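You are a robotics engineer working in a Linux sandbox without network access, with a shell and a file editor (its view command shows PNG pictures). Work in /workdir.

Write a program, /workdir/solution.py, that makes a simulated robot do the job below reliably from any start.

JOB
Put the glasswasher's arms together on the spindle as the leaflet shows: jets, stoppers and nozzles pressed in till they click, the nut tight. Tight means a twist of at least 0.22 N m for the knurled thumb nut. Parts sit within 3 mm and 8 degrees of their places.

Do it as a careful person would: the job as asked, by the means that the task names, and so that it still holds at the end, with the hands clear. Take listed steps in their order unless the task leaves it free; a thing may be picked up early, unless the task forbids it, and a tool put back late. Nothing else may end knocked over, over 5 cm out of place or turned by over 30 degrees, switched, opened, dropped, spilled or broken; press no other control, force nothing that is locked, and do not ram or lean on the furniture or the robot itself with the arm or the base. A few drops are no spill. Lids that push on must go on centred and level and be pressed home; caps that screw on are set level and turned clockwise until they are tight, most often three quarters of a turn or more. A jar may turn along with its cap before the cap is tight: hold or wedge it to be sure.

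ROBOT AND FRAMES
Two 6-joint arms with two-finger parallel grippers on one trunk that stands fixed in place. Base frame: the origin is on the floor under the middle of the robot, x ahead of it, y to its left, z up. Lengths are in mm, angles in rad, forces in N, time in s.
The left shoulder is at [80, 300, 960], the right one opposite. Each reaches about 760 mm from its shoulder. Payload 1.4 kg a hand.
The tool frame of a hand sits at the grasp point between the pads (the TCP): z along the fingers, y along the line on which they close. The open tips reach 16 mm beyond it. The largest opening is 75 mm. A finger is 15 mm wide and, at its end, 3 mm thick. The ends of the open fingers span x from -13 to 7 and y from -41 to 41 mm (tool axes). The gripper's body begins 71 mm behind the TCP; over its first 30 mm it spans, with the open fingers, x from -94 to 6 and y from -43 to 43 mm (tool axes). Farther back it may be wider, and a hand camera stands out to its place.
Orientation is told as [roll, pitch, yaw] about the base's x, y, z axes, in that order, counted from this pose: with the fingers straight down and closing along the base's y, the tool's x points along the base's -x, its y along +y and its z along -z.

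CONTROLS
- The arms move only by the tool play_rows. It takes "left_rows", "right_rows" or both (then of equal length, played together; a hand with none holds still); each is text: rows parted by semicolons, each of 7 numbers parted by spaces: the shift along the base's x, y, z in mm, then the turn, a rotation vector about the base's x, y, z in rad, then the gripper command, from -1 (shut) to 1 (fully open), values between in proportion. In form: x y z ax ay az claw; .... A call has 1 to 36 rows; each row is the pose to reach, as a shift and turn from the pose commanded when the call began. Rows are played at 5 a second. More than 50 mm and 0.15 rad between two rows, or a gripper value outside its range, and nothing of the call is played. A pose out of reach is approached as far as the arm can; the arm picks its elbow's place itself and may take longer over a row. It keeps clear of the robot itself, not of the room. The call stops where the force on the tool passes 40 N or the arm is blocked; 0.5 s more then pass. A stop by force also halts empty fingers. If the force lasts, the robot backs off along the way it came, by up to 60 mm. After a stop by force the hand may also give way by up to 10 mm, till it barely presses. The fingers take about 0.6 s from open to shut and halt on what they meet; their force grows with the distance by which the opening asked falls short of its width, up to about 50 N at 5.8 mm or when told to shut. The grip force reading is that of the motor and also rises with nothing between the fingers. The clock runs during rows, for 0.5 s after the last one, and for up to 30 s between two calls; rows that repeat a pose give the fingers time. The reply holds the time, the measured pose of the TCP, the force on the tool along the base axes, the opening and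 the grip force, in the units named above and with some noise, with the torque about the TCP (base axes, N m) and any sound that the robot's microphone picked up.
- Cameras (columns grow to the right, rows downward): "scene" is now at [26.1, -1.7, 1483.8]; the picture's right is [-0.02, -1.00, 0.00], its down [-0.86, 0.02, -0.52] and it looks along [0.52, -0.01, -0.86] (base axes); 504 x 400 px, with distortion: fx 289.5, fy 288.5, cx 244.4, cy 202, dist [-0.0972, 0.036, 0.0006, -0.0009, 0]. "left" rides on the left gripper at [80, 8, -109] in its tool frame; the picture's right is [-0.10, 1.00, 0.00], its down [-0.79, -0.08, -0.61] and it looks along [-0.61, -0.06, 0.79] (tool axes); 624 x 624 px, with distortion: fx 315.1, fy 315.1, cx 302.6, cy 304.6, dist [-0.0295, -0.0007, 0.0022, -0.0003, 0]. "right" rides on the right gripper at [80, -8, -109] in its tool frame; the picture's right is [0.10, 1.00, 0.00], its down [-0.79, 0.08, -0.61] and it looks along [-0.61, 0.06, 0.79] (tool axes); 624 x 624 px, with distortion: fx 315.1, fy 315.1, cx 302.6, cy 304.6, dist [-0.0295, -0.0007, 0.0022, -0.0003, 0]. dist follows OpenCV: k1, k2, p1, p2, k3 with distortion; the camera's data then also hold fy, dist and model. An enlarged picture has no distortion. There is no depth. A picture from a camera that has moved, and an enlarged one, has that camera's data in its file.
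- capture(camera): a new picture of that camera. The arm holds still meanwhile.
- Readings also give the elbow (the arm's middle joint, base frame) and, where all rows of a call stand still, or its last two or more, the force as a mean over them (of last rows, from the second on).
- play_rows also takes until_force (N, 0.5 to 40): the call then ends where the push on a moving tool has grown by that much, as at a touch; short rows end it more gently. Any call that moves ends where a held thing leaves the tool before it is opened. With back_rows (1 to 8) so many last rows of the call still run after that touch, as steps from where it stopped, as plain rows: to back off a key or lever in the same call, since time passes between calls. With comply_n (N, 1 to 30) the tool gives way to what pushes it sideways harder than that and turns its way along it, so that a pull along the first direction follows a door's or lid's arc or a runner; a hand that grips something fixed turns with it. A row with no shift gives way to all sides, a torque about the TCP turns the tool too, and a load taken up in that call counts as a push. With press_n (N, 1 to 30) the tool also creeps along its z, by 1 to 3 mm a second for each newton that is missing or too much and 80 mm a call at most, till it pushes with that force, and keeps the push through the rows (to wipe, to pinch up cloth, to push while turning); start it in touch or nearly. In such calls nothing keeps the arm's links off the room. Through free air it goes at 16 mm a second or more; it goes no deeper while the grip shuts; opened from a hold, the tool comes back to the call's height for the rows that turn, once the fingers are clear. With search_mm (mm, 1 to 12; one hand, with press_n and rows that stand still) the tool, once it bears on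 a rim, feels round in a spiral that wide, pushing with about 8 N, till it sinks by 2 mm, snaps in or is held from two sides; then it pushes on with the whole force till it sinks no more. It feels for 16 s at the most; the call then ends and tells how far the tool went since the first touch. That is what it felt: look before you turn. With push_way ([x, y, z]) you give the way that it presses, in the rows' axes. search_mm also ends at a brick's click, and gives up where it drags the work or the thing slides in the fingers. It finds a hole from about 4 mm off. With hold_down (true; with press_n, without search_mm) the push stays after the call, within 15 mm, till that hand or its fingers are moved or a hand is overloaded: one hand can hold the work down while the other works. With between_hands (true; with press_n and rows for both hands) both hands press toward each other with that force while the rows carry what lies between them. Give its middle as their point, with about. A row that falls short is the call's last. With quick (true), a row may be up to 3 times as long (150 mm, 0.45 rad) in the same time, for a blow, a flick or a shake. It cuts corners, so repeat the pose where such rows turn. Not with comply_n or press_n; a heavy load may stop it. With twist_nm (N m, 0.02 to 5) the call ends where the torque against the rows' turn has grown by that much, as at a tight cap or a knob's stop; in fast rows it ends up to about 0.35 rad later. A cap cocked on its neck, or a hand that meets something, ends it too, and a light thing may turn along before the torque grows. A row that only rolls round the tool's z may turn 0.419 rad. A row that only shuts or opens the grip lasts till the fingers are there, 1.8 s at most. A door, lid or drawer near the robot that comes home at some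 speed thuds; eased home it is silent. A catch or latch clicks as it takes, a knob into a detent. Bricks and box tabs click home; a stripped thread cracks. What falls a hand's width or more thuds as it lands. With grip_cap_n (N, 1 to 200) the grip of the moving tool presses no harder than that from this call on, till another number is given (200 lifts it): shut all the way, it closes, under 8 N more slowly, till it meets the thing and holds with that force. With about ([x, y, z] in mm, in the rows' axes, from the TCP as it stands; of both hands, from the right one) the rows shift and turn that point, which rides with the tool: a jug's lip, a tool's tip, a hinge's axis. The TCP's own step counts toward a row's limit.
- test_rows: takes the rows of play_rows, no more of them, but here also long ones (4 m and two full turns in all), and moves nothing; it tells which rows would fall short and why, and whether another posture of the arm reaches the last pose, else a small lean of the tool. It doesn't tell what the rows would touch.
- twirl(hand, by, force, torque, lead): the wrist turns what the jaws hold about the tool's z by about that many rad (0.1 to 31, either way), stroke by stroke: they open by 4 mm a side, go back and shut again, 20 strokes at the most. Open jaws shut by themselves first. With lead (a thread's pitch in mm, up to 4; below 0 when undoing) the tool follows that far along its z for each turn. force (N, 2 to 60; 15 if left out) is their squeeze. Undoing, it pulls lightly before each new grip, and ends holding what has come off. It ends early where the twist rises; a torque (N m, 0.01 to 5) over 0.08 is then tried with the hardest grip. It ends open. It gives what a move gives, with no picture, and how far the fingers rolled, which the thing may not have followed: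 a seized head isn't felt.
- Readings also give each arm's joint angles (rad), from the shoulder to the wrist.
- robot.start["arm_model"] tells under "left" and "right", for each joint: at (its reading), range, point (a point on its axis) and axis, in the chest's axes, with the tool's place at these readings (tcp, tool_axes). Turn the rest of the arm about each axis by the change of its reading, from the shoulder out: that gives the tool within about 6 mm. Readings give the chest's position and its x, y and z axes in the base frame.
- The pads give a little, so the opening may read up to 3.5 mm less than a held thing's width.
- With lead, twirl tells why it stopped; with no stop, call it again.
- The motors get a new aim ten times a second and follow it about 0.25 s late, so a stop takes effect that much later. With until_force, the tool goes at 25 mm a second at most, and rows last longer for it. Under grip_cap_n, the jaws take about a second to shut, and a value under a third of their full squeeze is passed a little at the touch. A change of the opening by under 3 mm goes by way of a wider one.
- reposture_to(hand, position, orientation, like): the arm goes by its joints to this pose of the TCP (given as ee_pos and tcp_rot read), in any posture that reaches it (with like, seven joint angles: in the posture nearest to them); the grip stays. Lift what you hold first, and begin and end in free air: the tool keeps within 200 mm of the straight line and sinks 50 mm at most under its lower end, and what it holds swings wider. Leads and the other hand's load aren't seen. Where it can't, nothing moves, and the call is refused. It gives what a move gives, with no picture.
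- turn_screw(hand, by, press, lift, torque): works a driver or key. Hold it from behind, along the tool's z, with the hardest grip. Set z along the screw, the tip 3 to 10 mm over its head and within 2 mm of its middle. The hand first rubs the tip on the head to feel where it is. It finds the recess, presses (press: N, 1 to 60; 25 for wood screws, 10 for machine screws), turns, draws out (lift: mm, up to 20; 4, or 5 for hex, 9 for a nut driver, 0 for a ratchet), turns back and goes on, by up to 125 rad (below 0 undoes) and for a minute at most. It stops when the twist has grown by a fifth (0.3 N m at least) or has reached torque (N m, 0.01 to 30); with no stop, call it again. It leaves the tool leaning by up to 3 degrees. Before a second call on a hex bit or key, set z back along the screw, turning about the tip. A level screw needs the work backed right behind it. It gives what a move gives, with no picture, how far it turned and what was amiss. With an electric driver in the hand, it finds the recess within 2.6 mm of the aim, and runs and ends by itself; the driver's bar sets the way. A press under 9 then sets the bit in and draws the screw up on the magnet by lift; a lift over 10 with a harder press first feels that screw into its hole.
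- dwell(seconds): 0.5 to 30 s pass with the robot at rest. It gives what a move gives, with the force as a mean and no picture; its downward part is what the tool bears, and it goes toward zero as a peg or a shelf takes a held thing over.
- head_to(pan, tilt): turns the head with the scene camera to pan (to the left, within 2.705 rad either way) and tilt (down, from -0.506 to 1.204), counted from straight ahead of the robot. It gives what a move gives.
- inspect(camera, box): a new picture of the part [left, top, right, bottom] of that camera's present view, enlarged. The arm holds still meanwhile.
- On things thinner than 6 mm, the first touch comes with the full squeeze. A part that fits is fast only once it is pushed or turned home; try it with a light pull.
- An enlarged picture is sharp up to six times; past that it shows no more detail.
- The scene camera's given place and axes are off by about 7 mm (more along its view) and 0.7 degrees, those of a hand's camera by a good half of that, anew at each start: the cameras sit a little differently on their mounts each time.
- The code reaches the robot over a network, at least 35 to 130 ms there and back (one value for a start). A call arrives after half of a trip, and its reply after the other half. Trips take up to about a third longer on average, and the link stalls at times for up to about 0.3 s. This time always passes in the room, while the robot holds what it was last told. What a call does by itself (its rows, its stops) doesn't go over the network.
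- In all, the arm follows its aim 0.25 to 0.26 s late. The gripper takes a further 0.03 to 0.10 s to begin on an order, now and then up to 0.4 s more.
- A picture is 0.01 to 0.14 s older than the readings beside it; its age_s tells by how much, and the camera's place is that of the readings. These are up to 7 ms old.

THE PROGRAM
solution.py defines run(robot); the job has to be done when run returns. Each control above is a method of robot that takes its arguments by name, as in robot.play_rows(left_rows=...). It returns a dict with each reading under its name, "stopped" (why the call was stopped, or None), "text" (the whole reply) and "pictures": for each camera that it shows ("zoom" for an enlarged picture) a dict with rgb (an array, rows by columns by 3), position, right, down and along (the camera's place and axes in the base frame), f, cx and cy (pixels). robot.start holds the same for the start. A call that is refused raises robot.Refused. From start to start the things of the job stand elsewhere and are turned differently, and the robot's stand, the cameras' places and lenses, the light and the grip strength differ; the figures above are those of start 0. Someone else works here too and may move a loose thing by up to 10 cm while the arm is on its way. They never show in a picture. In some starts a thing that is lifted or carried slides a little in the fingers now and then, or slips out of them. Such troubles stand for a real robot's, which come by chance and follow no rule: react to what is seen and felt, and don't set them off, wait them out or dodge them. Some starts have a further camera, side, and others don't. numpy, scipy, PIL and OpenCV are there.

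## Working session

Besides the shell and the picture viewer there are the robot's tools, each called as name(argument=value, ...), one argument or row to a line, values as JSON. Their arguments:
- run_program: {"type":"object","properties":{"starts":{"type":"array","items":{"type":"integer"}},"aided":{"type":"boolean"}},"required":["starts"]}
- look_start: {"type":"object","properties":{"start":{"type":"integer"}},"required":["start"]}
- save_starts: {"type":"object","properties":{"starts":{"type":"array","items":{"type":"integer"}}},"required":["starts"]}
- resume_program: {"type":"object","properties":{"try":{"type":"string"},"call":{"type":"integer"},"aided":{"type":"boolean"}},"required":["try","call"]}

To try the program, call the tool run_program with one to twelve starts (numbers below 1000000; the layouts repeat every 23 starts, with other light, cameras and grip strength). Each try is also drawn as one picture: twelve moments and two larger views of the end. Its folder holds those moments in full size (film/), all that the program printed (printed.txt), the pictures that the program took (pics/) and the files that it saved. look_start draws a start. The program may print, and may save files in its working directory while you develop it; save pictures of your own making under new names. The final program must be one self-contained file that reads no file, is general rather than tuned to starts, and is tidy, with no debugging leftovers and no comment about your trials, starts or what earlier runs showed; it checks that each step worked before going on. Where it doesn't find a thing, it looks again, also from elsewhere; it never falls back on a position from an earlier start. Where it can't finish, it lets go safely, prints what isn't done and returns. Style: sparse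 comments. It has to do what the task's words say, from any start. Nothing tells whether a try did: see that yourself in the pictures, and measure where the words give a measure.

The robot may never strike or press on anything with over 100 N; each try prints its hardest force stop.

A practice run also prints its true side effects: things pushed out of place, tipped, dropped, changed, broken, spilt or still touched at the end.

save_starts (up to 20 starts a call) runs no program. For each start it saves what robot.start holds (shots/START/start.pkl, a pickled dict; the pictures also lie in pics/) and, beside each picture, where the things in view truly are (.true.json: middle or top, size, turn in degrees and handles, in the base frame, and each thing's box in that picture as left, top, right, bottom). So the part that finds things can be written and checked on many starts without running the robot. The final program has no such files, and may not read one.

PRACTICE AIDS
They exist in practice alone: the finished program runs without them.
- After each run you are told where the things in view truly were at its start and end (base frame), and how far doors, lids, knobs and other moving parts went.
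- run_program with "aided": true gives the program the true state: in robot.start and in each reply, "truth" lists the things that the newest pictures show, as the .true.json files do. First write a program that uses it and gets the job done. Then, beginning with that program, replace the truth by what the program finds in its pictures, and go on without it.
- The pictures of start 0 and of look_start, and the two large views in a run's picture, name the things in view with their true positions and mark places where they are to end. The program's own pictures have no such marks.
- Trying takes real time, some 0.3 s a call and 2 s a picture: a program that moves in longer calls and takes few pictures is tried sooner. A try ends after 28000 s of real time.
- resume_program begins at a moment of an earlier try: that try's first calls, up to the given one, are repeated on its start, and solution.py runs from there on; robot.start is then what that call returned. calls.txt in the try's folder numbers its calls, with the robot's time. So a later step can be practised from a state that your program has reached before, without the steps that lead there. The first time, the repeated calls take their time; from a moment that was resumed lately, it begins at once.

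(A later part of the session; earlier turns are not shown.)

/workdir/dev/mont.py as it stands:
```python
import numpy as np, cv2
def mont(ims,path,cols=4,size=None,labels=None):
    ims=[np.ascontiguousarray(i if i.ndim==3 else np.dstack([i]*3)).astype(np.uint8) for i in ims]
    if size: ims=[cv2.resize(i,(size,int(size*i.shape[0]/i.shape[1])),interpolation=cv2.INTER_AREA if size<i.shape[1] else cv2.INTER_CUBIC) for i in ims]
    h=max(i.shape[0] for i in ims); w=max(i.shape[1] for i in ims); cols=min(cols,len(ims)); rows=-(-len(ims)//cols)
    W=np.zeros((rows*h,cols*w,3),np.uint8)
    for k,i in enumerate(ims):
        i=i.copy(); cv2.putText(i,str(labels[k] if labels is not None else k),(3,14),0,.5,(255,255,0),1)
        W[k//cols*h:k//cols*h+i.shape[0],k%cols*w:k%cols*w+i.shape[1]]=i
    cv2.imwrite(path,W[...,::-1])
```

```bash
cd /workdir; cat src/a_geometry.py src/b_kinematics.py src/c_shapes.py src/d_models.py
```

```text
"""Assembles the glasswasher's wash and rinse arms on their spindle.

The hand cameras survey the table and calibrate both arms. Each part is then
measured closely, gripped, measured again in the hand, fitted and checked.
Lengths are in mm and angles in rad.
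"""
import cv2
import numpy as np
from scipy import ndimage, sparse
from scipy.sparse.csgraph import connected_components
from scipy.spatial import ConvexHull
from scipy.spatial.transform import Rotation

DEG = np.pi / 180
UP = np.array([0., 0., 1.])
TOOL_DOWN = np.diag([-1., 1., -1.])
TABLE = 740.  # the calibration shifts the frame until the table top lies here
SIDES = {"right": -1, "left": 1}
JOINTS = [0, 1, 3, 4, 5, 6]


class Trouble(Exception):
    """A step did not work out."""


def vec(*values):
    return np.array(values, float)


def norm(v):
    return np.linalg.norm(v, axis=-1)


def unit(v):
    return v / np.maximum(norm(v), 1e-12)[..., None]


def wrap(angle, period=2 * np.pi):
    return (angle + period / 2) % period - period / 2


def skew(v):
    x, y, z = np.moveaxis(np.asarray(v, float), -1, 0)
    o = 0 * x
    return np.stack([o, -z, y, z, o, -x, -y, x, o], -1).reshape(x.shape + (3, 3))


def turn(v):
    return cv2.Rodrigues(np.asarray(v, float))[0]


def turn_of(matrix):
    return Rotation.from_matrix(matrix).as_rotvec()


def nearest_rotation(matrix):
    u, _, vt = np.linalg.svd(matrix)
    return u @ vt


def frame(rotation=None, position=(0, 0, 0)):
    pose = np.eye(4)
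    if rotation is not None:
        pose[:3, :3] = rotation
    pose[:3, 3] = position
    return pose


def level(position, yaw=0.):
    return frame(turn(yaw * UP), position)


def yaw_of(pose):
    return np.arctan2(pose[1, 0], pose[0, 0])


def inverse(pose):
    return frame(pose[:3, :3].T, -pose[:3, 3] @ pose[:3, :3])


def apply(pose, points):
    return np.asarray(points, float) @ pose[:3, :3].T + pose[:3, 3]


def moved(pose, shift=(0, 0, 0), rotation=(0, 0, 0)):
    return frame(turn(rotation) @ pose[:3, :3], pose[:3, 3] + shift)


def gap(pose, origin):
    """Shift and rotation vector that lead from origin to pose."""
    return np.r_[pose[:3, 3] - origin[:3, 3], turn_of(pose[:3, :3] @ origin[:3, :3].T)]


def tool_axes(heading, lean):
    """Fingers close level; with lean > 0 they point forward along the heading."""
    return turn(heading * UP) @ turn([0, -lean, 0]) @ TOOL_DOWN


def tip_onto(a, b):
    """Smallest rotation that takes direction a to b."""
    axis = np.cross(a, b)
    if norm(axis) < 1e-9:
        return np.eye(3) if a @ b > 0 else turn(np.pi * unit(np.cross(a, [.6, .8, .1])))
    return turn(unit(axis) * np.arctan2(norm(axis), a @ b))


def tilt_of(pose):
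    return np.arccos(np.clip(pose[2, 2], -1, 1))


class Picture:
    """A hand camera's picture; pose is the best estimate of the camera's true pose."""

    def __init__(self, data, side, joints, play, opening):
        self.rgb = np.asarray(data["rgb"], np.uint8)
        self.side, self.joints, self.play, self.opening = side, joints, play, opening
        self.f = data["f"]
        self.matrix = np.array([[self.f, 0, data["cx"]], [0, data.get("fy", self.f), data["cy"]], [0, 0, 1.]])
        self.dist = np.array(data.get("dist", np.zeros(5)), float)
        axes = nearest_rotation(np.c_[data["right"], data["down"], data["along"]])
        self.read = frame(axes, data["position"])
        self.pose = self.read.copy()
        self.tool = None
        self.size = vec(self.rgb.shape[1], self.rgb.shape[0])

    @property
    def eye(self):
        return self.pose[:3, 3]

    def local(self, points):
        return (np.asarray(points, float) - self.eye) @ self.pose[:3, :3]

    def project(self, points):
        p = self.local(points)
        depth = np.maximum(p[..., 2], 1.)
        x, y = np.clip(p[..., 0] / depth, -2, 2), np.clip(p[..., 1] / depth, -2, 2)
        if self.dist.any():
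            k1, k2, p1, p2, k3 = self.dist
            r2 = x * x + y * y
            s = 1 + r2 * (k1 + r2 * (k2 + r2 * k3))
            x, y = (x * s + 2 * p1 * x * y + p2 * (r2 + 2 * x * x),
                    y * s + 2 * p2 * x * y + p1 * (r2 + 2 * y * y))
        k = self.matrix
        return np.stack([x * k[0, 0] + k[0, 2], y * k[1, 1] + k[1, 2]], -1)

    def normalise(self, pixels):
        pixels = np.asarray(pixels, float).reshape(-1, 1, 2)
        return cv2.undistortPoints(pixels, self.matrix, self.dist).reshape(-1, 2)

    def rays(self, pixels):
        xy = self.normalise(pixels)
        return unit(np.c_[xy, np.ones(len(xy))]) @ self.pose[:3, :3].T

    def shows(self, pixels, margin=2):
        return ((pixels >= margin) & (pixels <= self.size - 1 - margin)).all(-1)


def sample(image, pixels):
    pixels = np.asarray(pixels, np.float32)
    flat = pixels.reshape(-1, pixels.shape[-2], 2)
    values = cv2.remap(image, flat, None, cv2.INTER_LINEAR, borderMode=cv2.BORDER_REPLICATE)
    return values.reshape(pixels.shape[:-1] + image.shape[2:])


class Chain:
    """An arm's kinematics as the motors tell it, and a fitted model of the true arm."""

    HOME = vec(0, 0, np.pi / 2, np.pi / 2, np.pi / 2, 0)
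    # Errors: a shift and turn before each joint, the camera's mount, sag, and each joint's play.
    MEAN = np.r_[0, 0, 0, 0, -.85 * DEG, 0, 0, 0, 0, 0, .3 * DEG, 0, np.zeros(30),
                 vec(.03, .01, .48, .9) * DEG, vec(-.11, -.05, 0, -.06, -.1, -.13) * DEG]
    SPREAD = np.r_[(np.array([[10, 5, 3, .15, .45, .35], [.4, .3, .5, .1, .45, .1], [.4, .3, .5, .1, .4, .1],
                              [.6, .3, .4, .1, 2.6, .1], [.3, .3, .4, 1.5, .1, .1], [.3, .3, .5, .5, .1, 2.9],
                              [2.8, 2.8, 2.6, .3, .3, .3]]) * [1, 1, 1, DEG, DEG, DEG]).ravel(),
                   vec(.02, .02, .15, .25) * DEG, np.full(6, .03 * DEG)]

    def __init__(self, model, chest):
        self.at = np.array(model["at"])[JOINTS]
        self.limits = np.array(model["range"])[JOINTS]
        self.points = np.array(model["point"])[JOINTS] + chest
        self.axes = unit(np.array(model["axis"])[JOINTS])
        self.tool = frame(nearest_rotation(np.array(model["tool_axes"]).T), np.array(model["tcp"]) + chest)
        self.tool, self.axes, self.points = self.walk(self.HOME)[:3]
        self.at = self.HOME
        self.shoulder = self.points[0]
        self.errors = self.MEAN.copy()
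        self.grip = np.eye(4)  # the fingers' true frame within the flange's tool frame

    def walk(self, q, links=None):
        rotation, shift = np.eye(3), np.zeros(3)
        axes, points, frames = [], [], []
        for j in range(6):
            p = self.points[j]
            frames.append(rotation)
            if links is not None:
                step = turn(links[j, 3:])
                shift = shift + rotation @ (links[j, :3] + p - step @ p)
                rotation = rotation @ step
            axes.append(rotation @ self.axes[j])
            points.append(rotation @ p + shift)
            step = turn(self.axes[j] * (q[j] - self.at[j]))
            shift = shift + rotation @ (p - step @ p)
            rotation = rotation @ step
        return frame(rotation, shift) @ self.tool, np.array(axes), np.array(points), frames

    def forward(self, q):
        return self.walk(q)[0]

    def weight_moments(self, q):
        tool, axes, p, _ = self.walk(q)
        masses = [(1, 1.4, (p[1] + p[2]) / 2), (2, 1.1, (p[2] + p[3]) / 2), (4, .8, (p[3] + p[5]) / 2),
                  (5, .9, apply(tool, [-44, 0, -110]))]
        moments = np.zeros(6)
        for last, mass, centre in masses:
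            lever = centre - p[:last + 1]
            moments[:last + 1] += mass * 9.81e-3 * (axes[:last + 1, 1] * lever[:, 0] - axes[:last + 1, 0] * lever[:, 1])
        return moments[1:5]

    def true_walk(self, q, play):
        bent = q + self.errors[46:] * play
        bent[1:5] += self.errors[42:46] * self.weight_moments(q)
        return self.walk(bent, self.errors[:36].reshape(6, 6))

    def true_tool(self, q, play=0.):
        return self.true_walk(q, play)[0] @ self.grip

    def true_camera(self, picture):
        """The camera's true pose and its derivatives by the errors."""
        q = picture.joints
        tool, axes, points, frames = self.true_walk(q, picture.play)
        mount = inverse(self.forward(q)) @ picture.read
        pose = tool @ moved(mount, self.errors[36:39], self.errors[39:42])
        blocks = []
        for axes_j, origin in zip(frames + [tool[:3, :3]], [*points, pose[:3, 3]]):
            blocks.append(np.block([[axes_j, skew(origin - pose[:3, 3]) @ axes_j], [np.zeros((3, 3)), axes_j]]))
        by_joint = np.c_[np.cross(axes, pose[:3, 3] - points), axes].T
        blocks += [by_joint[:, 1:5] * self.weight_moments(q), by_joint * picture.play]
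        return pose, np.hstack(blocks)

    def place(self, picture):
        picture.pose = self.true_camera(picture)[0]
        picture.tool = self.true_tool(picture.joints, picture.play)

    def angles(self, pose):
        """Closed-form angles of the elbow-up posture for an ideal arm, or None."""
        p = self.points
        offset = apply(inverse(self.tool), [p[5, 0], p[5, 1], p[4, 2]])
        wrist = apply(pose, offset) - self.shoulder
        bearing = np.arctan2(wrist[1], wrist[0])
        axes = turn(-bearing * UP) @ pose[:3, :3]
        pitch = np.arctan2(axes[0, 2], -axes[2, 2])
        drop = p[3, 2] - p[4, 2]
        u = norm(wrist[:2]) - drop * np.sin(pitch) - (p[1, 0] - p[0, 0])
        v = wrist[2] + drop * np.cos(pitch) - (p[1, 2] - p[0, 2])
        upper, fore = norm(p[2] - p[1]), norm(p[3] - p[2])
        bend = (u * u + v * v - upper ** 2 - fore ** 2) / (2 * upper * fore)
        if abs(bend) > 1.06:
            return None
        bend = np.arccos(np.clip(bend, -1, 1))
        shoulder = np.arctan2(u, v) - np.arctan2(fore * np.sin(bend), upper + fore * np.cos(bend))
        elbow = bend + np.arcsin((p[3, 2] - p[2, 2]) / fore)
        across = np.arcsin(np.clip(axes[1, 2], -1, 1))
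        rest = turn([-across, 0, 0]) @ turn([0, pitch, 0]) @ axes
        signs = np.sign(self.axes.sum(1))
        return vec(bearing * signs[0], shoulder, elbow, np.pi - pitch - shoulder - elbow,
                   np.pi / 2 + across * signs[4], np.arctan2(-rest[0, 1], rest[1, 1]) * signs[5])

    def solve(self, pose, forward=None):
        """Angles at which the given forward map, by default the motors' own, yields the pose."""
        forward = forward or self.forward
        aim = pose
        for _ in range(8):
            q = self.angles(aim)
            if q is None:
                return None
            miss = inverse(forward(q)) @ pose
            if norm(miss[:3, 3]) < .03 and np.trace(miss) > 4 - 1e-7:
                return q
            aim = aim @ miss
        return q if norm(miss[:3, 3]) < .5 else None

    def room(self, q):
        """Least distance of any joint from its end or from the stretched elbow."""
        return min((q - self.limits[:, 0]).min(), (self.limits[:, 1] - q).min(), q[2] - .45)

    def reach(self, pose, margin=.04):
        """Motor angles that bring the true tool to the pose, or None."""
        q = self.angles(pose)
        if q is None or self.room(q) < -.3:
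            return None
        q = self.solve(pose, self.true_tool)
        return q if q is not None and self.room(q) >= margin else None


class Solid:
    """A convex piece of a thing, with the circles on it that show as edges."""

    def __init__(self, points, colour, rims=()):
        self.points, self.colour, self.rims = np.asarray(points, float), colour, rims
        self.planes = np.unique(ConvexHull(self.points).equations.round(5), axis=0)
        self.centre = (self.points.min(0) + self.points.max(0)) / 2
        self.radius = norm(self.points - self.centre).max()

    def crossing(self, eye, points):
        """Where each ray from the eye enters the solid (1 at the point itself); inf for a miss."""
        rays = points - eye
        entry = np.full(len(points), np.inf)
        near = norm(np.cross(unit(rays), self.centre - eye)) < self.radius
        if near.any():
            slope = rays[near] @ self.planes[:, :3].T
            t = -(self.planes[:, :3] @ eye + self.planes[:, 3]) / np.where(np.abs(slope) < 1e-9, 1e-9, slope)
            first, last = np.where(slope < 0, t, -np.inf).max(1), np.where(slope >= 0, t, np.inf).min(1)
            entry[near] = np.where((first < last) & (last > 0), first, np.inf)
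        return entry

    def distance(self, points):
        """A lower bound of each point's distance from the solid; negative inside."""
        return (points @ self.planes[:, :3].T + self.planes[:, 3]).max(1)


def circle(radius, z, x=0., y=0., count=40):
    angles = np.arange(count) * 2 * np.pi / count
    return np.c_[x + radius * np.cos(angles), y + radius * np.sin(angles), np.full(count, z)]


def lathe(profile, colour, x=0., y=0., rims=()):
    """A solid of revolution from (radius, height) pairs; rims are such pairs too."""
    return Solid(np.vstack([circle(r, z, x, y) for r, z in profile]), colour, [(r, z, x, y) for r, z in rims])


def box(xs, ys, zs, colour):
    return Solid([(x, y, z) for x in xs for y in ys for z in zs], colour)


def gripper(opening):
    """The gripper's pieces in the tool frame."""
    solids = [box((-94, 6), (-45, 45), (-71, -80), None), box((-90, 8), (-45, 45), (-64, -80), None)]
    for side in (-1, 1):
        finger = np.array([(5, 0, 16), (-6, 0, 16), (5, 2, 16), (-6, 2, 16), (6, 0, -70), (6, 32, -50), (6, 32, -70),
                           (-70, 0, -55), (-70, 30, -55), (-70, 0, -70)], float)
        finger[:, 1] = side * (finger[:, 1] + opening / 2)
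        solids.append(Solid(finger, None))
    solids.append(box((-78, -10), (-45, 45), (-80, -170), None))
    return solids
```

```bash
cd /workdir; cat src/e_edges.py src/f_calibration.py dev/lib.py dev/base.py solution.py
```

```text
def smooth_step(values, low, high):
    return np.clip((values - low) / (high - low), 0, 1)


def likeness(rgb, colour, white):
    """How much each pixel looks like the named colour, from 0 to 1."""
    r, g, b = np.moveaxis((rgb + np.float32(6)) / white, -1, 0)
    top, low = np.maximum(np.maximum(r, g), b), np.minimum(np.minimum(r, g), b)
    if colour == "blue":
        return smooth_step(b / r, 1.25, 1.7)
    if colour == "red":
        return smooth_step(r / np.maximum(g, b), 1.75, 2.3) * smooth_step(g / b, 1.7, 1.35)
    if colour == "yellow":
        return smooth_step(g / b, 1.45, 1.95) * smooth_step(r / g, 1.95, 1.6)
    if colour == "green":
        return smooth_step(g / np.maximum(r, b), 1.08, 1.3)
    if colour == "black":
        return smooth_step(r / b, 1.26, 1.1) * smooth_step(top / low, 1.5, 1.3) * smooth_step(top, 1.75, 1.3)
    if colour == "white":
        return smooth_step(top / low, 1.3, 1.15) * smooth_step(low, 1.5, 2.1)
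    return smooth_step(r / g, 1.19, 1.1) * smooth_step(top / low, 1.55, 1.35) * smooth_step(low, .8, 1.15)


def resample(corners, pixels, spacing):
    """Even samples along a closed polygon: points in space and their directions."""
    lengths = norm(np.roll(pixels, -1, 0) - pixels)
    ends = np.cumsum(lengths)
    count = int(np.clip(ends[-1] / spacing, 12, 400))
    along = (np.arange(count) + .5) * ends[-1] / count
    index = np.searchsorted(ends, along)
    steps = (np.roll(corners, -1, 0) - corners)[index]
    return corners[index] + steps * (1 - (ends[index] - along) / lengths[index])[:, None], unit(steps)


def outline(picture, solids, pose, hidden_by=(), spacing=5.):
    """The edges that a thing shows: points and directions in its own frame, and their colours."""
    eye = apply(inverse(pose), picture.eye)
    found = []
    for solid in solids:
        local = picture.local(apply(pose, solid.points))
        if local[:, 2].min() < 15 or solid.colour is None:
            continue
        flat = (local[:, :2] / local[:, 2:] * picture.f).astype(np.float32)
        hull = cv2.convexHull(flat, returnPoints=False).ravel()
        curves = [(solid.points[hull], flat[hull], solid.colour)]
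        for r, z, x, y in solid.rims:
            if (eye[2] - z) * np.sign(z - solid.centre[2]) > 5:
                ring = circle(r, z, x, y)
                curves.append((ring, picture.project(apply(pose, ring)), ""))
        for corners, pixels, colour in curves:
            points, ways = resample(corners, pixels, spacing)
            keep = picture.shows(picture.project(apply(pose, points)), 6)
            for other in solids:
                if other is not solid and keep.any():
                    keep &= other.crossing(eye, points) > (1e9 if other.colour == colour else 1.002)
            found.append((points[keep], ways[keep], np.full(keep.sum(), colour, object)))
    if not found:
        return np.zeros((0, 3)), np.zeros((0, 3)), np.zeros(0, object)
    points, ways, colours = map(np.concatenate, zip(*found))
    keep = in_sight(picture, apply(pose, points), hidden_by)
    return points[keep], ways[keep], colours[keep]


def in_sight(picture, points, hidden_by):
    keep = np.ones(len(points), bool)
    for solids, pose in hidden_by:
        back = inverse(pose)
        eye, local = apply(back, picture.eye), apply(back, points)
        for solid in solids:
            keep &= solid.crossing(eye, local) > 1
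    return keep


def find_edges(picture, points, ways, colours, reach):
    """Looks across each edge for the likeliest step: its pixel, the normal and its strength."""
    pixels = picture.project(points)
    along = unit(picture.project(points + .2 * ways) - pixels)
    normals = np.c_[along[:, 1], -along[:, 0]]
    step = max(.5, reach / 20)
    offsets = np.arange(-reach - 8 * step, reach + 8.1 * step, step)
    lines = pixels[:, None] + offsets[:, None] * normals[:, None]
    profile = np.mean([sample(picture.rgb, lines + k * along[:, None]) for k in (-1.5, 0, 1.5)], 0, np.float32)
    slope = ndimage.gaussian_filter1d(profile, max(.8 / step, 1.), axis=1, order=1)
    strength = norm(slope) / step
    weight = np.sqrt(strength / (profile.mean(-1) + 30))
    for colour in set(colours) - {""}:
        rows = colours == colour
        inside = ndimage.uniform_filter1d(likeness(profile[rows], colour, picture.white), 3, axis=1)
        weight[rows] *= .15 + np.maximum(np.roll(inside, 4, 1) - np.roll(inside, -4, 1), 0)
    peak = (strength >= np.roll(strength, 1, 1)) & (strength > np.roll(strength, -1, 1)) & (np.abs(offsets) <= reach)
    score = weight * peak * np.exp(-.5 * (offsets / reach) ** 2)
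    best = np.clip(score.argmax(1), 1, len(offsets) - 2)
    rows = np.arange(len(best))
    a, b, c = (strength[rows, best + k] for k in (-1, 0, 1))
    shift = offsets[best] + step * np.clip(.5 * (a - c) / np.minimum(a - 2 * b + c, -1e-6), -.5, .5)
    return pixels + shift[:, None] * normals, normals, smooth_step(score[rows, best], .03, .16)


def fit_pose(views, solids, pose, spread, reaches, pivot=(0, 0, 0), prior=None):
    """Fits a thing's pose to its edges in several pictures.

    views holds (picture, what hides it) pairs, spread the prior's deviations (shift of the pivot, then
    turn), and reaches the search widths in mm. Returns the pose, the share of its edges that are seen
    where they belong, and the covariance.
    """
    prior = pose if prior is None else prior
    spread = np.asarray(spread, float)
    stiffness = np.linalg.inv(spread) if spread.ndim == 2 else np.diag(spread ** -2.)
    hinge = frame(position=pivot)
    share, hessian = 0., stiffness
    for reach in reaches:
        edges = []
        for picture, hidden_by in views:
            scale = picture.f / max(picture.local(apply(pose, pivot))[2], 60)
            points, ways, colours = outline(picture, solids, pose, hidden_by)
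            if len(points) > 5:
                width = max(reach * scale, 2.)
                found = find_edges(picture, apply(pose, points), ways @ pose[:3, :3].T, colours, width)
                edges.append((picture, points, width, max(1., .2 * scale), *found))
        if not edges:
            return pose, 0., np.linalg.inv(stiffness)
        for softness in (.6, .35, .25, .2):
            centre = apply(pose, pivot)
            hessian, gradient = stiffness.copy(), stiffness @ gap(pose @ hinge, prior @ hinge)
            good = total = 0
            for picture, points, width, near, pixels, normals, strength in edges:
                world = apply(pose, points)
                local = picture.local(world)
                miss = ((picture.project(world) - pixels) * normals).sum(1)
                slope = np.c_[normals, -(normals * local[:, :2]).sum(1) / local[:, 2]] * (picture.f / local[:, 2:])
                slope = slope @ picture.pose[:3, :3].T
                jacobian = np.c_[slope, np.cross(world - centre, slope)]
                weight = strength / (1 + (miss / max(softness * width, .6 * near)) ** 2) ** 2
                weight /= (.5 * near) ** 2 * (4 + len(points) / 25)
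                hessian += jacobian.T * weight @ jacobian
                gradient += jacobian.T @ (weight * miss)
                good, total = good + (strength * (np.abs(miss) < 1.2 * near)).sum(), total + len(points)
            step = -np.linalg.solve(hessian, gradient)
            pose = moved(pose @ hinge, step[:3], step[3:]) @ inverse(hinge)
            share = good / total
    return pose, share, np.linalg.inv(hessian)


def gripper_outline(picture, grow):
    """Mask of the pixels that the gripper may cover."""
    mask = np.zeros(picture.rgb.shape[:2], np.uint8)
    for solid in gripper(picture.opening):
        pixels = picture.project(apply(picture.tool, solid.points))
        cv2.fillConvexPoly(mask, cv2.convexHull(pixels.round().astype(np.int32)), 1)
    return cv2.dilate(mask, np.ones((2 * grow + 1,) * 2, np.uint8)) > 0


def gripper_grey(picture):
    """The gripper's colour, which serves as the reference for neutral grey and for brightness."""
    patch = [(x, side * (picture.opening / 2 + y), z) for side in (-1, 1)
             for x, y, z in ((5, 9, -35), (5, 12, -45), (5, 18, -45), (5, 14, -40))]
    return np.median(sample(picture.rgb, picture.project(apply(picture.tool, patch))[None])[0], 0) + np.float32(6)


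def keypoints(picture):
    sift = cv2.SIFT_create(1500, contrastThreshold=.015, enable_precise_upscale=True)
    free = (~gripper_outline(picture, 16)).astype(np.uint8)
    points, descriptors = sift.detectAndCompute(cv2.cvtColor(picture.rgb, cv2.COLOR_RGB2GRAY), free)
    small = [k for k, point in enumerate(points) if point.size < 14]
    if len(small) < 2:
        return np.zeros((0, 2)), np.zeros((0, 128), np.float32)
    descriptors = descriptors[small]
    return np.array([points[k].pt for k in small]), np.sqrt(descriptors / descriptors.sum(1, keepdims=True))


def match_keypoints(pictures):
    """All keypoints (picture, pixel) and the index pairs of those that look alike."""
    features = [keypoints(picture) for picture in pictures]
    first = np.cumsum([0] + [len(f[0]) for f in features])
    pairs = []
    for i, (_, one) in enumerate(features):
        for j, (_, other) in enumerate(features[:i]):
            if not len(one) or not len(other):
                continue
            alike = one @ other.T
            rows, best = np.arange(len(one)), alike.argmax(1)
            top, mutual = alike[rows, best], alike.argmax(0)[best] == rows
            alike[rows, best] = 0
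            good = mutual & (1 - top < .66 * (1 - alike.max(1)))
            pairs.append(np.c_[first[i] + rows[good], first[j] + best[good]])
    owners = np.repeat(np.arange(len(pictures)), np.diff(first))
    return owners, np.vstack([p.normalise(f[0]) for p, f in zip(pictures, features) if len(f[0])]), np.vstack(pairs)


class Calibration:
    """Adjusts both arms' errors, and a small deviation of each picture, to what the pictures show."""

    DEVIATION = vec(.5, .5, .5, .09 * DEG, .09 * DEG, .09 * DEG)

    def __init__(self, chains, pictures):
        self.chains, self.pictures = chains, pictures
        self.count = len(Chain.MEAN)
        self.mean = np.r_[Chain.MEAN, Chain.MEAN, np.zeros(6 * len(pictures))]
        spread = np.r_[Chain.SPREAD, Chain.SPREAD, np.tile(self.DEVIATION, len(pictures))]
        covariance = np.diag(spread ** 2)
        heights = [2, self.count + 2]
        covariance[np.ix_(heights, heights)] += 15 ** 2
        self.stiffness = np.linalg.inv(covariance)
        self.state = self.mean.copy()
        self.owners, self.seen, self.pairs = match_keypoints(pictures)
        self.update()

    def update(self):
        n = self.count
        self.slopes = np.c_[np.zeros((6 * len(self.pictures), 2 * n)), np.eye(6 * len(self.pictures))]
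        for k, (side, chain) in enumerate(self.chains.items()):
            chain.errors = self.state[k * n:k * n + n]
            for i, picture in enumerate(self.pictures):
                if picture.side == side:
                    pose, self.slopes[6 * i:6 * i + 6, k * n:k * n + n] = chain.true_camera(picture)
                    own = self.state[2 * n + 6 * i:2 * n + 6 * i + 6]
                    picture.pose = moved(pose, own[:3], own[3:])
                    picture.tool = picture.pose @ inverse(pose) @ chain.true_tool(picture.joints, picture.play)
        self.poses = np.array([picture.pose for picture in self.pictures])

    def step(self, hessian, gradient):
        total = self.slopes.T @ hessian @ self.slopes + self.stiffness
        change = -np.linalg.solve(total, self.slopes.T @ gradient + self.stiffness @ (self.state - self.mean))
        self.state = self.state + change
        self.update()
        return self.slopes @ change

    def rays(self, owners, seen):
        return unit(np.einsum("nij,nj->ni", self.poses[owners, :3, :3], np.c_[seen, np.ones(len(seen))]))

    def pair_misses(self):
        """By what angle the two rays of each pair miss each other, and its derivatives."""
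        a, b = self.owners[self.pairs.T]
        u, v = self.rays(self.owners, self.seen)[self.pairs.T]
        base = self.poses[b, :3, 3] - self.poses[a, :3, 3]
        normal = np.cross(u, v)
        by_u, by_v = np.cross(u, np.cross(v, base)), np.cross(v, np.cross(base, u))
        scale = np.sqrt(norm(by_u) ** 2 + norm(by_v) ** 2) + 1e-6
        miss = (normal * base).sum(1) / scale
        by_base = normal / scale[:, None] - (miss / norm(base) ** 2)[:, None] * base
        ahead = ((np.cross(base, v) * normal).sum(1) > 0) & ((np.cross(base, u) * normal).sum(1) > 0)
        return miss, np.c_[-by_base, by_u / scale[:, None], by_base, by_v / scale[:, None]], ahead

    def align_pairs(self):
        columns = (6 * self.owners[self.pairs][:, :, None] + np.arange(6)).ravel()
        for tolerance in (.06, .04, .03, .02, .014, .01, .007, .005, .003, .002, .0015):
            miss, slopes, ahead = self.pair_misses()
            root = ahead / (1 + (miss / tolerance) ** 2) / max(.002, 1.5 * tolerance)
            jacobian = sparse.csr_matrix(((slopes * root[:, None]).ravel(), columns, np.arange(0, slopes.size + 1, 12)),
                                         (len(miss), 6 * len(self.pictures)))
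            self.step((jacobian.T @ jacobian).toarray(), jacobian.T @ (miss * root))

    def tracks(self):
        miss, _, ahead = self.pair_misses()
        pairs = self.pairs[ahead & (np.abs(miss) < .003)]
        graph = sparse.coo_matrix((np.ones(len(pairs)), pairs.T), (len(self.owners),) * 2)
        labels = connected_components(graph, directed=False)[1]
        keys, counts = np.unique(labels * 1000 + self.owners, return_counts=True)
        keep = (np.bincount(labels)[labels] >= 2) & ~np.isin(labels, keys[counts > 1] // 1000)
        return self.owners[keep], np.unique(labels[keep], return_inverse=True)[1], self.seen[keep]

    def adjust(self, marks=()):
        """Bundle adjustment; marks are (height, [(picture index, normalised pixel), ...]) of parts on the table."""
        owners, ids, seen = self.tracks()
        free = ids.max() + 1
        for k, (_, sightings) in enumerate(marks):
            owners = np.r_[owners, [s[0] for s in sightings]]
            ids = np.r_[ids, [free + k] * len(sightings)]
            seen = np.r_[seen, [s[1] for s in sightings]]
        heights = np.array([height for height, _ in marks])
        points = meeting_points(self.poses[owners, :3, 3], self.rays(owners, seen), ids)
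        rows = np.arange(0, 2 * len(ids) + 1)
        for tolerance in (3, 2, 1.2, .8, .6, .5, .5):
            axes, lever = self.poses[owners, :3, :3], points[ids] - self.poses[owners, :3, 3]
            local = np.einsum("nji,nj->ni", axes, lever)
            depth = np.maximum(local[:, 2:], 30)
            miss = 315 * (local[:, :2] / depth - seen)
            root = (local[:, 2] > 60) / (1 + (norm(miss) / (2 * tolerance)) ** 2) / .4
            slope = np.concatenate([np.broadcast_to(np.eye(2), (len(ids), 2, 2)), -(local[:, :2] / depth)[..., None]], 2)
            slope = slope @ axes.transpose(0, 2, 1) * (315 * root / depth[:, 0])[:, None, None]
            miss = (miss * root[:, None]).ravel()
            by_camera = sparse.csr_matrix((np.concatenate([-slope, slope @ skew(lever)], 2).ravel(),
                                           np.repeat(6 * owners[:, None] + np.arange(6), 2, 0).ravel(), 6 * rows),
                                          (len(miss), 6 * len(self.pictures)))
            by_point = sparse.csr_matrix((slope.ravel(), np.repeat(3 * ids[:, None] + np.arange(3), 2, 0).ravel(), 3 * rows))
            blocks = np.tile(1e-5 * np.eye(3), (len(points), 1, 1))
            np.add.at(blocks, ids, slope.transpose(0, 2, 1) @ slope)
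            pull = by_point.T @ miss
            if len(marks):
                off = points[free:, 2] - heights
                weight = 1 / (1 + ((off - np.median(off)) / tolerance / 2) ** 2) ** 2 / .5 ** 2
                blocks[free:, 2, 2] += weight
                pull[3 * free + 2::3] += weight * off
            loose = sparse.bsr_matrix((np.linalg.inv(blocks), np.arange(len(points)), np.arange(len(points) + 1)))
            link = by_camera.T @ by_point
            change = self.step((by_camera.T @ by_camera - link @ loose @ link.T).toarray(),
                               by_camera.T @ miss - link @ (loose @ pull))
            points -= (loose @ (pull + link.T @ change)).reshape(-1, 3)
        good = np.bincount(ids, root > 1.5, len(points))
        return points[:free][good[:free] >= 3]


def meeting_points(origins, rays, ids):
    across = np.eye(3) - rays[:, :, None] * rays[:, None]
    left, right = np.tile(1e-9 * np.eye(3), (ids.max() + 1, 1, 1)), np.zeros((ids.max() + 1, 3, 1))
    np.add.at(left, ids, across)
    np.add.at(right, ids, across @ origins[..., None])
    return np.linalg.solve(left, right)[..., 0]
import glob,pickle,sys,os,time
sys.path.insert(0,'/workdir/dev')
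for _f in sorted(glob.glob('/workdir/src/*.py')): exec(compile(open(_f).read(),_f,'exec'))
from mont import mont
np.set_printoptions(precision=2,suppress=True,linewidth=200)
def load_old(path):
    L=pickle.load(open(path+'/log.pkl','rb')); am=L[0]['read']['arm_model']
    chains={h:Chain(am[h],vec(0,0,960)) for h in SIDES}; P=[]; qp={h:np.array(am[h]['at'])[JOINTS] for h in SIDES}; pl={h:np.zeros(6) for h in SIDES}
    for l in L:
        h=l['hand']; q=np.array(l['read'][h+'_joint angles'])[JOINTS]
        pl[h]=np.clip(pl[h]+(q-qp[h])/.004,-1,1); qp[h]=q
        p=Picture(l['pic'],h,q,pl[h],l['read'][h+'_opening']); p.tag=l['tag']; chains[h].place(p); P.append(p)
    truth=list({(t['name'],tuple(t['centre'])):t for l in L for t in l['read'].get('truth',[])}.values())
    return chains,P,truth
import numpy as np, pickle, time, os
from scipy.spatial.transform import Rotation as Rot
DOWN=np.diag([-1.,1.,-1.])
def rpy(r,p,y): return Rot.from_euler('xyz',[r,p,y]).as_matrix()@DOWN
def rv(R): return Rot.from_matrix(R).as_rotvec()
def ex(v): return Rot.from_rotvec(v).as_matrix()
np.set_printoptions(precision=2,suppress=True,linewidth=170)
class Bot:
    def __init__(s,robot):
        s.r=robot; s.last=dict(robot.start); s.log=[]
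        s.cmd={h:s.pose(h) for h in('left','right')}
        s.claw={'left':1.,'right':1.}
    def pose(s,h): return np.array(s.last[h+'_ee_pos'],float),rpy(*s.last[h+'_tcp_rot'])
    def call(s,name,**k):
        t=time.time(); r=getattr(s.r,name)(**k); r['wall']=time.time()-t
        s.last.update({a:b for a,b in r.items()})
        return r
    def rows(s,h,poses,**k):
        p0,R0=s.cmd[h]
        txt='; '.join(' '.join(f'{x:.4f}' for x in [*(p-p0),*rv(R@R0.T),c]) for p,R,c in poses)
        r=s.call('play_rows',**{h+'_rows':txt},**k)
        s.cmd[h]=poses[-1][:2]; s.claw[h]=poses[-1][2]
        return r
    def go(s,h,p,R=None,claw=None,step=40,rest=1,**k):
        p0,R0=s.cmd[h]; p=np.array(p,float)
        if R is None: R=R0
        if claw is None: claw=s.claw[h]
        w=rv(R@R0.T); n=max(1,int(np.ceil(max(np.linalg.norm(p-p0)/step,np.linalg.norm(w)/.13))))
        poses=[(p0+(p-p0)*i/n,ex(w*i/n)@R0,claw) for i in range(1,n+1)]
        poses+=[poses[-1]]*rest
        for i in range(0,len(poses),36): r=s.rows(h,poses[i:i+36],**k)
        return r
    def err(s,h):
        p,R=s.pose(h); return p-s.cmd[h][0],np.degrees(rv(R@s.cmd[h][1].T))
    def shot(s,h,tag=None,box=None):
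        r=s.call('capture',camera=h) if box is None else s.call('inspect',camera=h,box=box)
        pic=r['pictures'][h if box is None else 'zoom']
        s.log.append(dict(hand=h,tag=tag,pic=pic,read={k:v for k,v in s.last.items() if k!='pictures'},cmd=s.cmd.get(h)))
        return pic
    def save(s,name):
        pickle.dump(s.log,open(name,'wb'))
import sys; sys.path.insert(0,'/workdir/dev')
from base import *
from kin import Kin,J
S=[(330,330,990,0,0),(330,500,970,25,0),(440,540,940,75,-15),(500,480,950,10,-22),(500,330,950,-5,-22),(470,400,900,-75,-30),(380,300,910,-100,10),(450,230,930,65,-5),(500,170,950,-25,-25),(480,80,930,-70,-30),(400,60,930,15,-20),(330,110,960,-20,0)]
def run(robot):
    b=Bot(robot); rng=np.random.default_rng(2); out=open('out.txt','w')
    K={h:Kin(robot.start['arm_model'][h]) for h in('left','right')}; Q={h:K[h].at.copy() for h in K}
    def goq(h,q):
        k=K[h]; n=2
        while True:
            P=[k.fk(Q[h]+(q-Q[h])*t) for t in np.linspace(0,1,n)]
            if max(max(np.linalg.norm(a[0]-c[0])/45,np.linalg.norm(rv(a[1]@c[1].T))/.14) for a,c in zip(P,P[1:]))<1: break
            n+=1
        r=b.rows(h,[(p,R,1.) for p,R in P[1:]+P[-1:]]); Q[h]=q
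        print(h,*b.err(h),r['stopped'],[x for x in r if 'reach' in x],file=out)
    for h,sg in(('right',-1),('left',1)):
        k=K[h]; o='left' if h=='right' else 'right'
        goq(o,K[o].ik(np.array([250,-sg*480,1000]),rpy(0,0,0))[0])
        for x,y,z,yaw,pitch in S:
            goq(h,k.ik(np.array([x,sg*y,z]),ex([0,0,sg*np.radians(yaw)])@rpy(0,np.radians(pitch),0))[0]); b.shot(h,'survey')
        n=0
        while n<16:
            p=np.array([rng.uniform(330,620),sg*rng.uniform(-30,520),rng.uniform(815,930)])
            if p[2]<910 and (abs(p[1])<330 or b.cmd[h][0][2]>900 and abs(b.cmd[h][0][1])<330): continue
            if b.cmd[h][0][2]<910 and abs(p[1])<330: continue
            if sg<0 and p[2]<900 and p[1]>-420: continue
            if np.linalg.norm(p-b.cmd[h][0])>250: continue
            az=np.arctan2(p[1]-sg*300,p[0]-60)
            R=ex([0,0,az+rng.uniform(-1.5,1.5)])@rpy(0,rng.uniform(-.6,.1),0)
            q2,e=k.ik(p,R,Q[h])
            if e>.1 or (np.minimum(q2-k.rng[:,0],k.rng[:,1]-q2)<.08).any() or q2[2]<.5 or abs(q2-Q[h]).max()>1.7: continue
            n+=1; goq(h,q2); b.shot(h,'test')
        b.go(h,b.cmd[h][0]+[-40,0,30]); b.go(h,[300,sg*300,1000],rpy(0,-.1,0)); Q[h]=k.ik(*b.cmd[h])[0]
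    b.save('log.pkl')
```

View /workdir/start0/pics/000_scene.png

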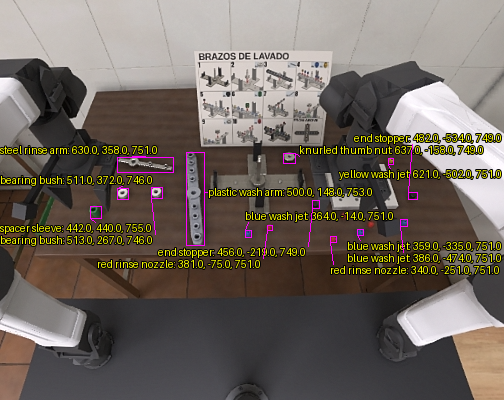

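```bash
cd /workdir; cat dev/sfm.py | head -100; ls runs runs/009_start0 runs/009_start0/pics | head -80; cat dev/mont.py
```

```text
import numpy as np, cv2, pickle, scipy.sparse as sp
from scipy.sparse.linalg import spsolve
from scipy.sparse.csgraph import connected_components
from base import rv,ex,rpy
def camR(p):
    u,_,v=np.linalg.svd(np.c_[p['right'],p['down'],p['along']]); return u@v
def Kd(p): return np.array([[p['f'],0,p['cx']],[0,p.get('fy',p['f']),p['cy']],[0,0,1.]]),np.array(p.get('dist',np.zeros(5)),float)
def norm(p,uv):
    K,d=Kd(p); return cv2.undistortPoints(np.asarray(uv,float).reshape(-1,1,2),K,d).reshape(-1,2)
def gripmask(ims):
    g=np.array([cv2.GaussianBlur(i,(0,0),1.5).astype(np.float32) for i in ims]); 
    ch=np.abs(g[...,0]-g[...,2])/(g.mean(-1)+10)
    m=((np.percentile(ch,85,axis=0)<.12)&(np.percentile(g.mean(-1),85,axis=0)<140)).astype(np.uint8)
    return cv2.dilate(cv2.morphologyEx(m,cv2.MORPH_OPEN,np.ones((3,3))),np.ones((13,13)))
def tracks(L,masks):
    s=cv2.SIFT_create(2500,contrastThreshold=.015,enable_precise_upscale=True); F=[]
    for l in L:
        k,d=s.detectAndCompute(cv2.cvtColor(l['pic']['rgb'],cv2.COLOR_RGB2GRAY),(1-masks[l['hand']])*255)
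        ok=np.array([x.size<14 for x in k]); d=np.sqrt(d/d.sum(1,keepdims=True))
        F.append((norm(l['pic'],[x.pt for x in k])[ok],d[ok]))
    off=np.cumsum([0]+[len(f[0]) for f in F]); E=[]
    for i in range(len(L)):
        for j in range(i):
            if L[i]['hand']!=L[j]['hand'] and (i+j)%3: continue
            S=F[i][1]@F[j][1].T; b=S.argmax(1); s1=S.max(1); back=S.argmax(0); S[np.arange(len(b)),b]=0
            ok=(np.sqrt(np.maximum(2-2*s1,0))<.78*np.sqrt(2-2*S.max(1)))&(back[b]==np.arange(len(b)))
            a=np.nonzero(ok)[0]; b=b[ok]
            Ri,Rj=camR(L[i]['pic']),camR(L[j]['pic']); t=L[j]['pic']['position']-L[i]['pic']['position']
            u=np.c_[F[i][0][a],np.ones(len(a))]@Ri.T; v=np.c_[F[j][0][b],np.ones(len(a))]@Rj.T
            u/=np.linalg.norm(u,axis=1)[:,None]; v/=np.linalg.norm(v,axis=1)[:,None]
            ok=np.abs(np.cross(u,v)@t)/np.linalg.norm(t)<.12; a,b=a[ok],b[ok]
            if len(a)<14: continue
            _,m=cv2.findEssentialMat(F[i][0][a],F[j][0][b],np.eye(3),cv2.RANSAC,.999,.7/315)
            if m is None or m.sum()<13: continue
            m=m.ravel()>0; E+=list(zip(off[i]+a[m],off[j]+b[m]))
    E=np.array(E); n,lab=connected_components(sp.coo_matrix((np.ones(len(E)),E.T),(off[-1],)*2),directed=False)
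    cam=np.repeat(np.arange(len(L)),np.diff(off)); xy=np.vstack([f[0] for f in F])
    cnt=np.bincount(lab); keep=cnt[lab]>=3
    key=lab*1000+cam; u,c=np.unique(key[keep],return_counts=True); keep&=~np.isin(lab,u[c>1]//1000)
    _,pid=np.unique(lab[keep],return_inverse=True)
    return cam[keep],pid,xy[keep]
def triang(C,R,cam,pid,xy):
    d=np.einsum('nij,nj->ni',R[cam],np.c_[xy,np.ones(len(xy))]); d/=np.linalg.norm(d,axis=1)[:,None]
    M=np.eye(3)-d[:,:,None]*d[:,None]; n=pid.max()+1; A=np.zeros((n,3,3));b=np.zeros((n,3))
    np.add.at(A,pid,M); np.add.at(b,pid,np.einsum('nij,nj->ni',M,C[cam])); return np.linalg.solve(A+1e-9*np.eye(3),b[...,None])[...,0]
def skew(v):
    z=np.zeros(v.shape[:-1]); x,y,w=np.moveaxis(v,-1,0); return np.stack([z,-w,y,w,z,-x,-y,x,z],-1).reshape(v.shape[:-1]+(3,3))
def ba(C,R,X,cam,pid,xy,anch=None,its=(20,10,5,3,2,1.5,1,1,.7,.7,.5,.5,.5,.5,.5),prior=(20.,.1)):
    C0,R0=C.copy(),R.copy(); nc=len(C); C=C.copy();R=R.copy();X=X.copy()
    for sc in its:
        d=X[pid]-C[cam]; pc=np.einsum('nji,nj->ni',R[cam],d); z=np.maximum(pc[:,2],20); r=315*(pc[:,:2]/z[:,None]-xy)
        w=1/np.sqrt(1+(r**2).sum(1)/sc**2)/.3*(pc[:,2]>30)
        P=np.zeros((len(z),2,3)); P[:,0,0]=P[:,1,1]=315/z; P[:,:,2]=-315*pc[:,:2]/z[:,None]**2
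        P=P@R[cam].transpose(0,2,1)*w[:,None,None]; Jb=np.concatenate([-P,P@skew(d),P],2)
        col=np.c_[cam[:,None]*6+np.arange(6),nc*6+pid[:,None]*3+np.arange(3)]
        Jm=sp.csr_matrix((Jb.ravel(),np.repeat(col,2,0).ravel(),np.arange(0,18*len(z)+1,9)),(2*len(z),nc*6+3*len(X)))
        D=np.r_[np.tile([prior[0]**-2]*3+[prior[1]**-2]*3,nc),np.full(3*len(X),1e-5)]
        g=np.zeros(len(D)); g[:nc*6]=np.c_[C-C0,rv(R@R0.transpose(0,2,1))].ravel()*D[:nc*6]
        if anch:
            for i,(p,s) in anch.items(): D[nc*6+3*i:nc*6+3*i+3]=np.array(s)**-2.; g[nc*6+3*i:nc*6+3*i+3]=(X[i]-p)/np.array(s)**2
        H=(Jm.T@Jm+sp.diags(D)).tocsr(); g+=Jm.T@(r*w[:,None]).ravel()
        k=nc*6; B=H[:k,k:]; V=H[k:,k:].tobsr((3,3)); V=sp.bsr_matrix((np.linalg.inv(V.data),V.indices,V.indptr))
        BV=B@V; S=(H[:k,:k]-BV@B.T).toarray(); dc=-np.linalg.solve(S,g[:k]-BV@g[k:]); dx=-V@(g[k:]+B.T@dc)
        dc=dc.reshape(-1,6); C+=dc[:,:3]; R=ex(dc[:,3:])@R; X+=dx.reshape(-1,3)
    ba.cov=np.linalg.inv(S)
    return C,R,X,np.linalg.norm(r,axis=1),np.sqrt(np.diag(ba.cov)).reshape(-1,6)
def anchors(L,C,R,masks,truth):
    out=[]
    for i,l in enumerate(L):
        im=l['pic']['rgb'].astype(float)+12; r,g,b=np.moveaxis(im,-1,0)
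        ms={'blue':(b>1.5*r)&(b>1.15*g),'red ':(r>2.1*g)&(r>2*b),'yell':(g>1.8*b)&(r>g)&(r<1.7*g),'spac':(g>1.35*r)&(g>1.15*b)}
        for k,m in ms.items():
            m=cv2.morphologyEx(m.astype(np.uint8),cv2.MORPH_CLOSE,np.ones((3,3)))
            for c in cv2.findContours(m,cv2.RETR_EXTERNAL,cv2.CHAIN_APPROX_NONE)[0]:
                c=cv2.convexHull(c); M=cv2.moments(c)
                if M['m00']<40 or c.min()<2 or c.max()>621 or masks[l['hand']][c[:,0,1],c[:,0,0]].any(): continue
                xy=norm(l['pic'],[M['m10']/M['m00'],M['m01']/M['m00']])[0]
                for j,t in enumerate(truth):
                    if t['name'][:4]!=k: continue
                    pc=(np.array(t['centre'])-C[i])@R[i]
                    if pc[2]>0 and np.linalg.norm(pc[:2]-xy*pc[2])<14: out.append((i,j,xy))
    return out
def solve(path):
    import os
    L=pickle.load(open(path+'/log.pkl','rb'))
    if os.path.exists(path+'/tr.pkl'): masks,cam,pid,xy=pickle.load(open(path+'/tr.pkl','rb'))
    else:
        masks={h:gripmask([l['pic']['rgb'] for l in L if l['hand']==h]) for h in set(l['hand'] for l in L)}
        cam,pid,xy=tracks(L,masks); pickle.dump((masks,cam,pid,xy),open(path+'/tr.pkl','wb'))
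    C0=np.array([l['pic']['position'] for l in L]); R0=np.array([camR(l['pic']) for l in L])
    C,R,X,r,sd=ba(C0,R0,triang(C0,R0,cam,pid,xy),cam,pid,xy)
    truth=list({(t['name'],tuple(t['centre'])):t for l in L for t in l['read']['truth']}.values())
    A=anchors(L,C,R,masks,truth); n=len(X)
    ok=r<2; cam,pid,xy=cam[ok],pid[ok],xy[ok]
    cam=np.r_[cam,[a[0] for a in A]]; pid=np.r_[pid,[n+a[1] for a in A]]; xy=np.r_[xy,[a[2] for a in A]]
    T=np.array([t['centre'] for t in truth]); T[:,2]+=[0 if 'spac' in t['name'] else .5 for t in truth]; X=np.r_[X,T]
    C,R,X,r,sd=ba(C,R,X,cam,pid,xy,{n+j:(T[j],[.35,.35,.5]) for j in range(len(T))},its=(5,3,2,1,1,.7,.5,.5,.5,.5,.5),prior=(100,1))
    for j in sorted(set(a[1] for a in A)): print(truth[j]['name'],X[n+j]-T[j],(pid==n+j).sum(),np.median(r[pid==n+j]))
    pickle.dump((C,R,X,sd),open(path+"/ba.pkl","wb")); np.save(path+"/cov.npy",ba.cov)
    return L,C,R,X,sd
runs:
002_start1
003_start0
004_start0
005_start0
006_start0
007_start0
008_start0
008_start3
009_start0
010_start13
010_start15
010_start18
010_start5
010_start9

runs/009_start0:
calls.txt
film
film.png
log.pkl
out.txt
pics
printed.txt
solution.py

runs/009_start0/pics:
000_left.json
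000_left.png
000_right.json
000_right.png
000_scene.json
000_scene.png
003_right.json
003_right.png
004_zoom.json
004_zoom.png
007_right.json
007_right.png
008_zoom.json
008_zoom.png
009_zoom.json
009_zoom.png
011_right.json
011_right.png
012_zoom.json
012_zoom.png
013_zoom.json
013_zoom.png
014_zoom.json
014_zoom.png
018_right.json
018_right.png
019_zoom.json
019_zoom.png
020_zoom.json
020_zoom.png
021_zoom.json
021_zoom.png
023_right.json
023_right.png
024_zoom.json
024_zoom.png
029_left.json
029_left.png
030_zoom.json
030_zoom.png
031_zoom.json
031_zoom.png
034_left.json
034_left.png
035_zoom.json
035_zoom.png
037_left.json
037_left.png
038_zoom.json
038_zoom.png
039_zoom.json
039_zoom.png
042_left.json
import numpy as np, cv2
def mont(ims,path,cols=4,size=None,labels=None):
    ims=[np.ascontiguousarray(i if i.ndim==3 else np.dstack([i]*3)).astype(np.uint8) for i in ims]
    if size: ims=[cv2.resize(i,(size,int(size*i.shape[0]/i.shape[1])),interpolation=cv2.INTER_AREA if size<i.shape[1] else cv2.INTER_CUBIC) for i in ims]
    h=max(i.shape[0] for i in ims); w=max(i.shape[1] for i in ims); cols=min(cols,len(ims)); rows=-(-len(ims)//cols)
    W=np.zeros((rows*h,cols*w,3),np.uint8)
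    for k,i in enumerate(ims):
        i=i.copy(); cv2.putText(i,str(labels[k] if labels is not None else k),(3,14),0,.5,(255,255,0),1)
        W[k//cols*h:k//cols*h+i.shape[0],k%cols*w:k%cols*w+i.shape[1]]=i
    cv2.imwrite(path,W[...,::-1])
```

```bash
cd /workdir; cat > /tmp/a.py <<'E'
exec(open('/workdir/dev/lib.py').read())
L=pickle.load(open('runs/009_start0/log.pkl','rb'))
print(len(L),[ (i,l['hand'][0],l['tag']) for i,l in enumerate(L)])
mont([l['pic']['rgb'][::-1,::-1] for l in L],'pics/m.png',cols=7,size=280,labels=[f"{i} {l['tag']}" for i,l in enumerate(L)])
E
python3 /tmp/a.py
```

```text
36 [(0, 'r', 'side'), (1, 'r', 'side'), (2, 'r', 'side'), (3, 'r', 'side'), (4, 'r', 'side'), (5, 'r', 'side'), (6, 'r', 'side'), (7, 'r', 'side'), (8, 'r', 'side'), (9, 'r', 'stand'), (10, 'r', 'stand'), (11, 'r', 'stand'), (12, 'r', 'stand'), (13, 'r', 'stand'), (14, 'r', 'stand'), (15, 'l', 'l'), (16, 'l', 'l'), (17, 'l', 'l'), (18, 'l', 'l'), (19, 'l', 'l'), (20, 'l', 'l'), (21, 'l', 'l'), (22, 'l', 'l'), (23, 'l', 'l'), (24, 'l', 'l'), (25, 'l', 'l'), (26, 'l', 'l'), (27, 'l', 'l'), (28, 'l', 'grip'), (29, 'l', 'grip'), (30, 'l', 'grip'), (31, 'l', 'grip'), (32, 'l', 'grip'), (33, 'l', 'grip'), (34, 'r', 'own'), (35, 'r', 'own')]
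```

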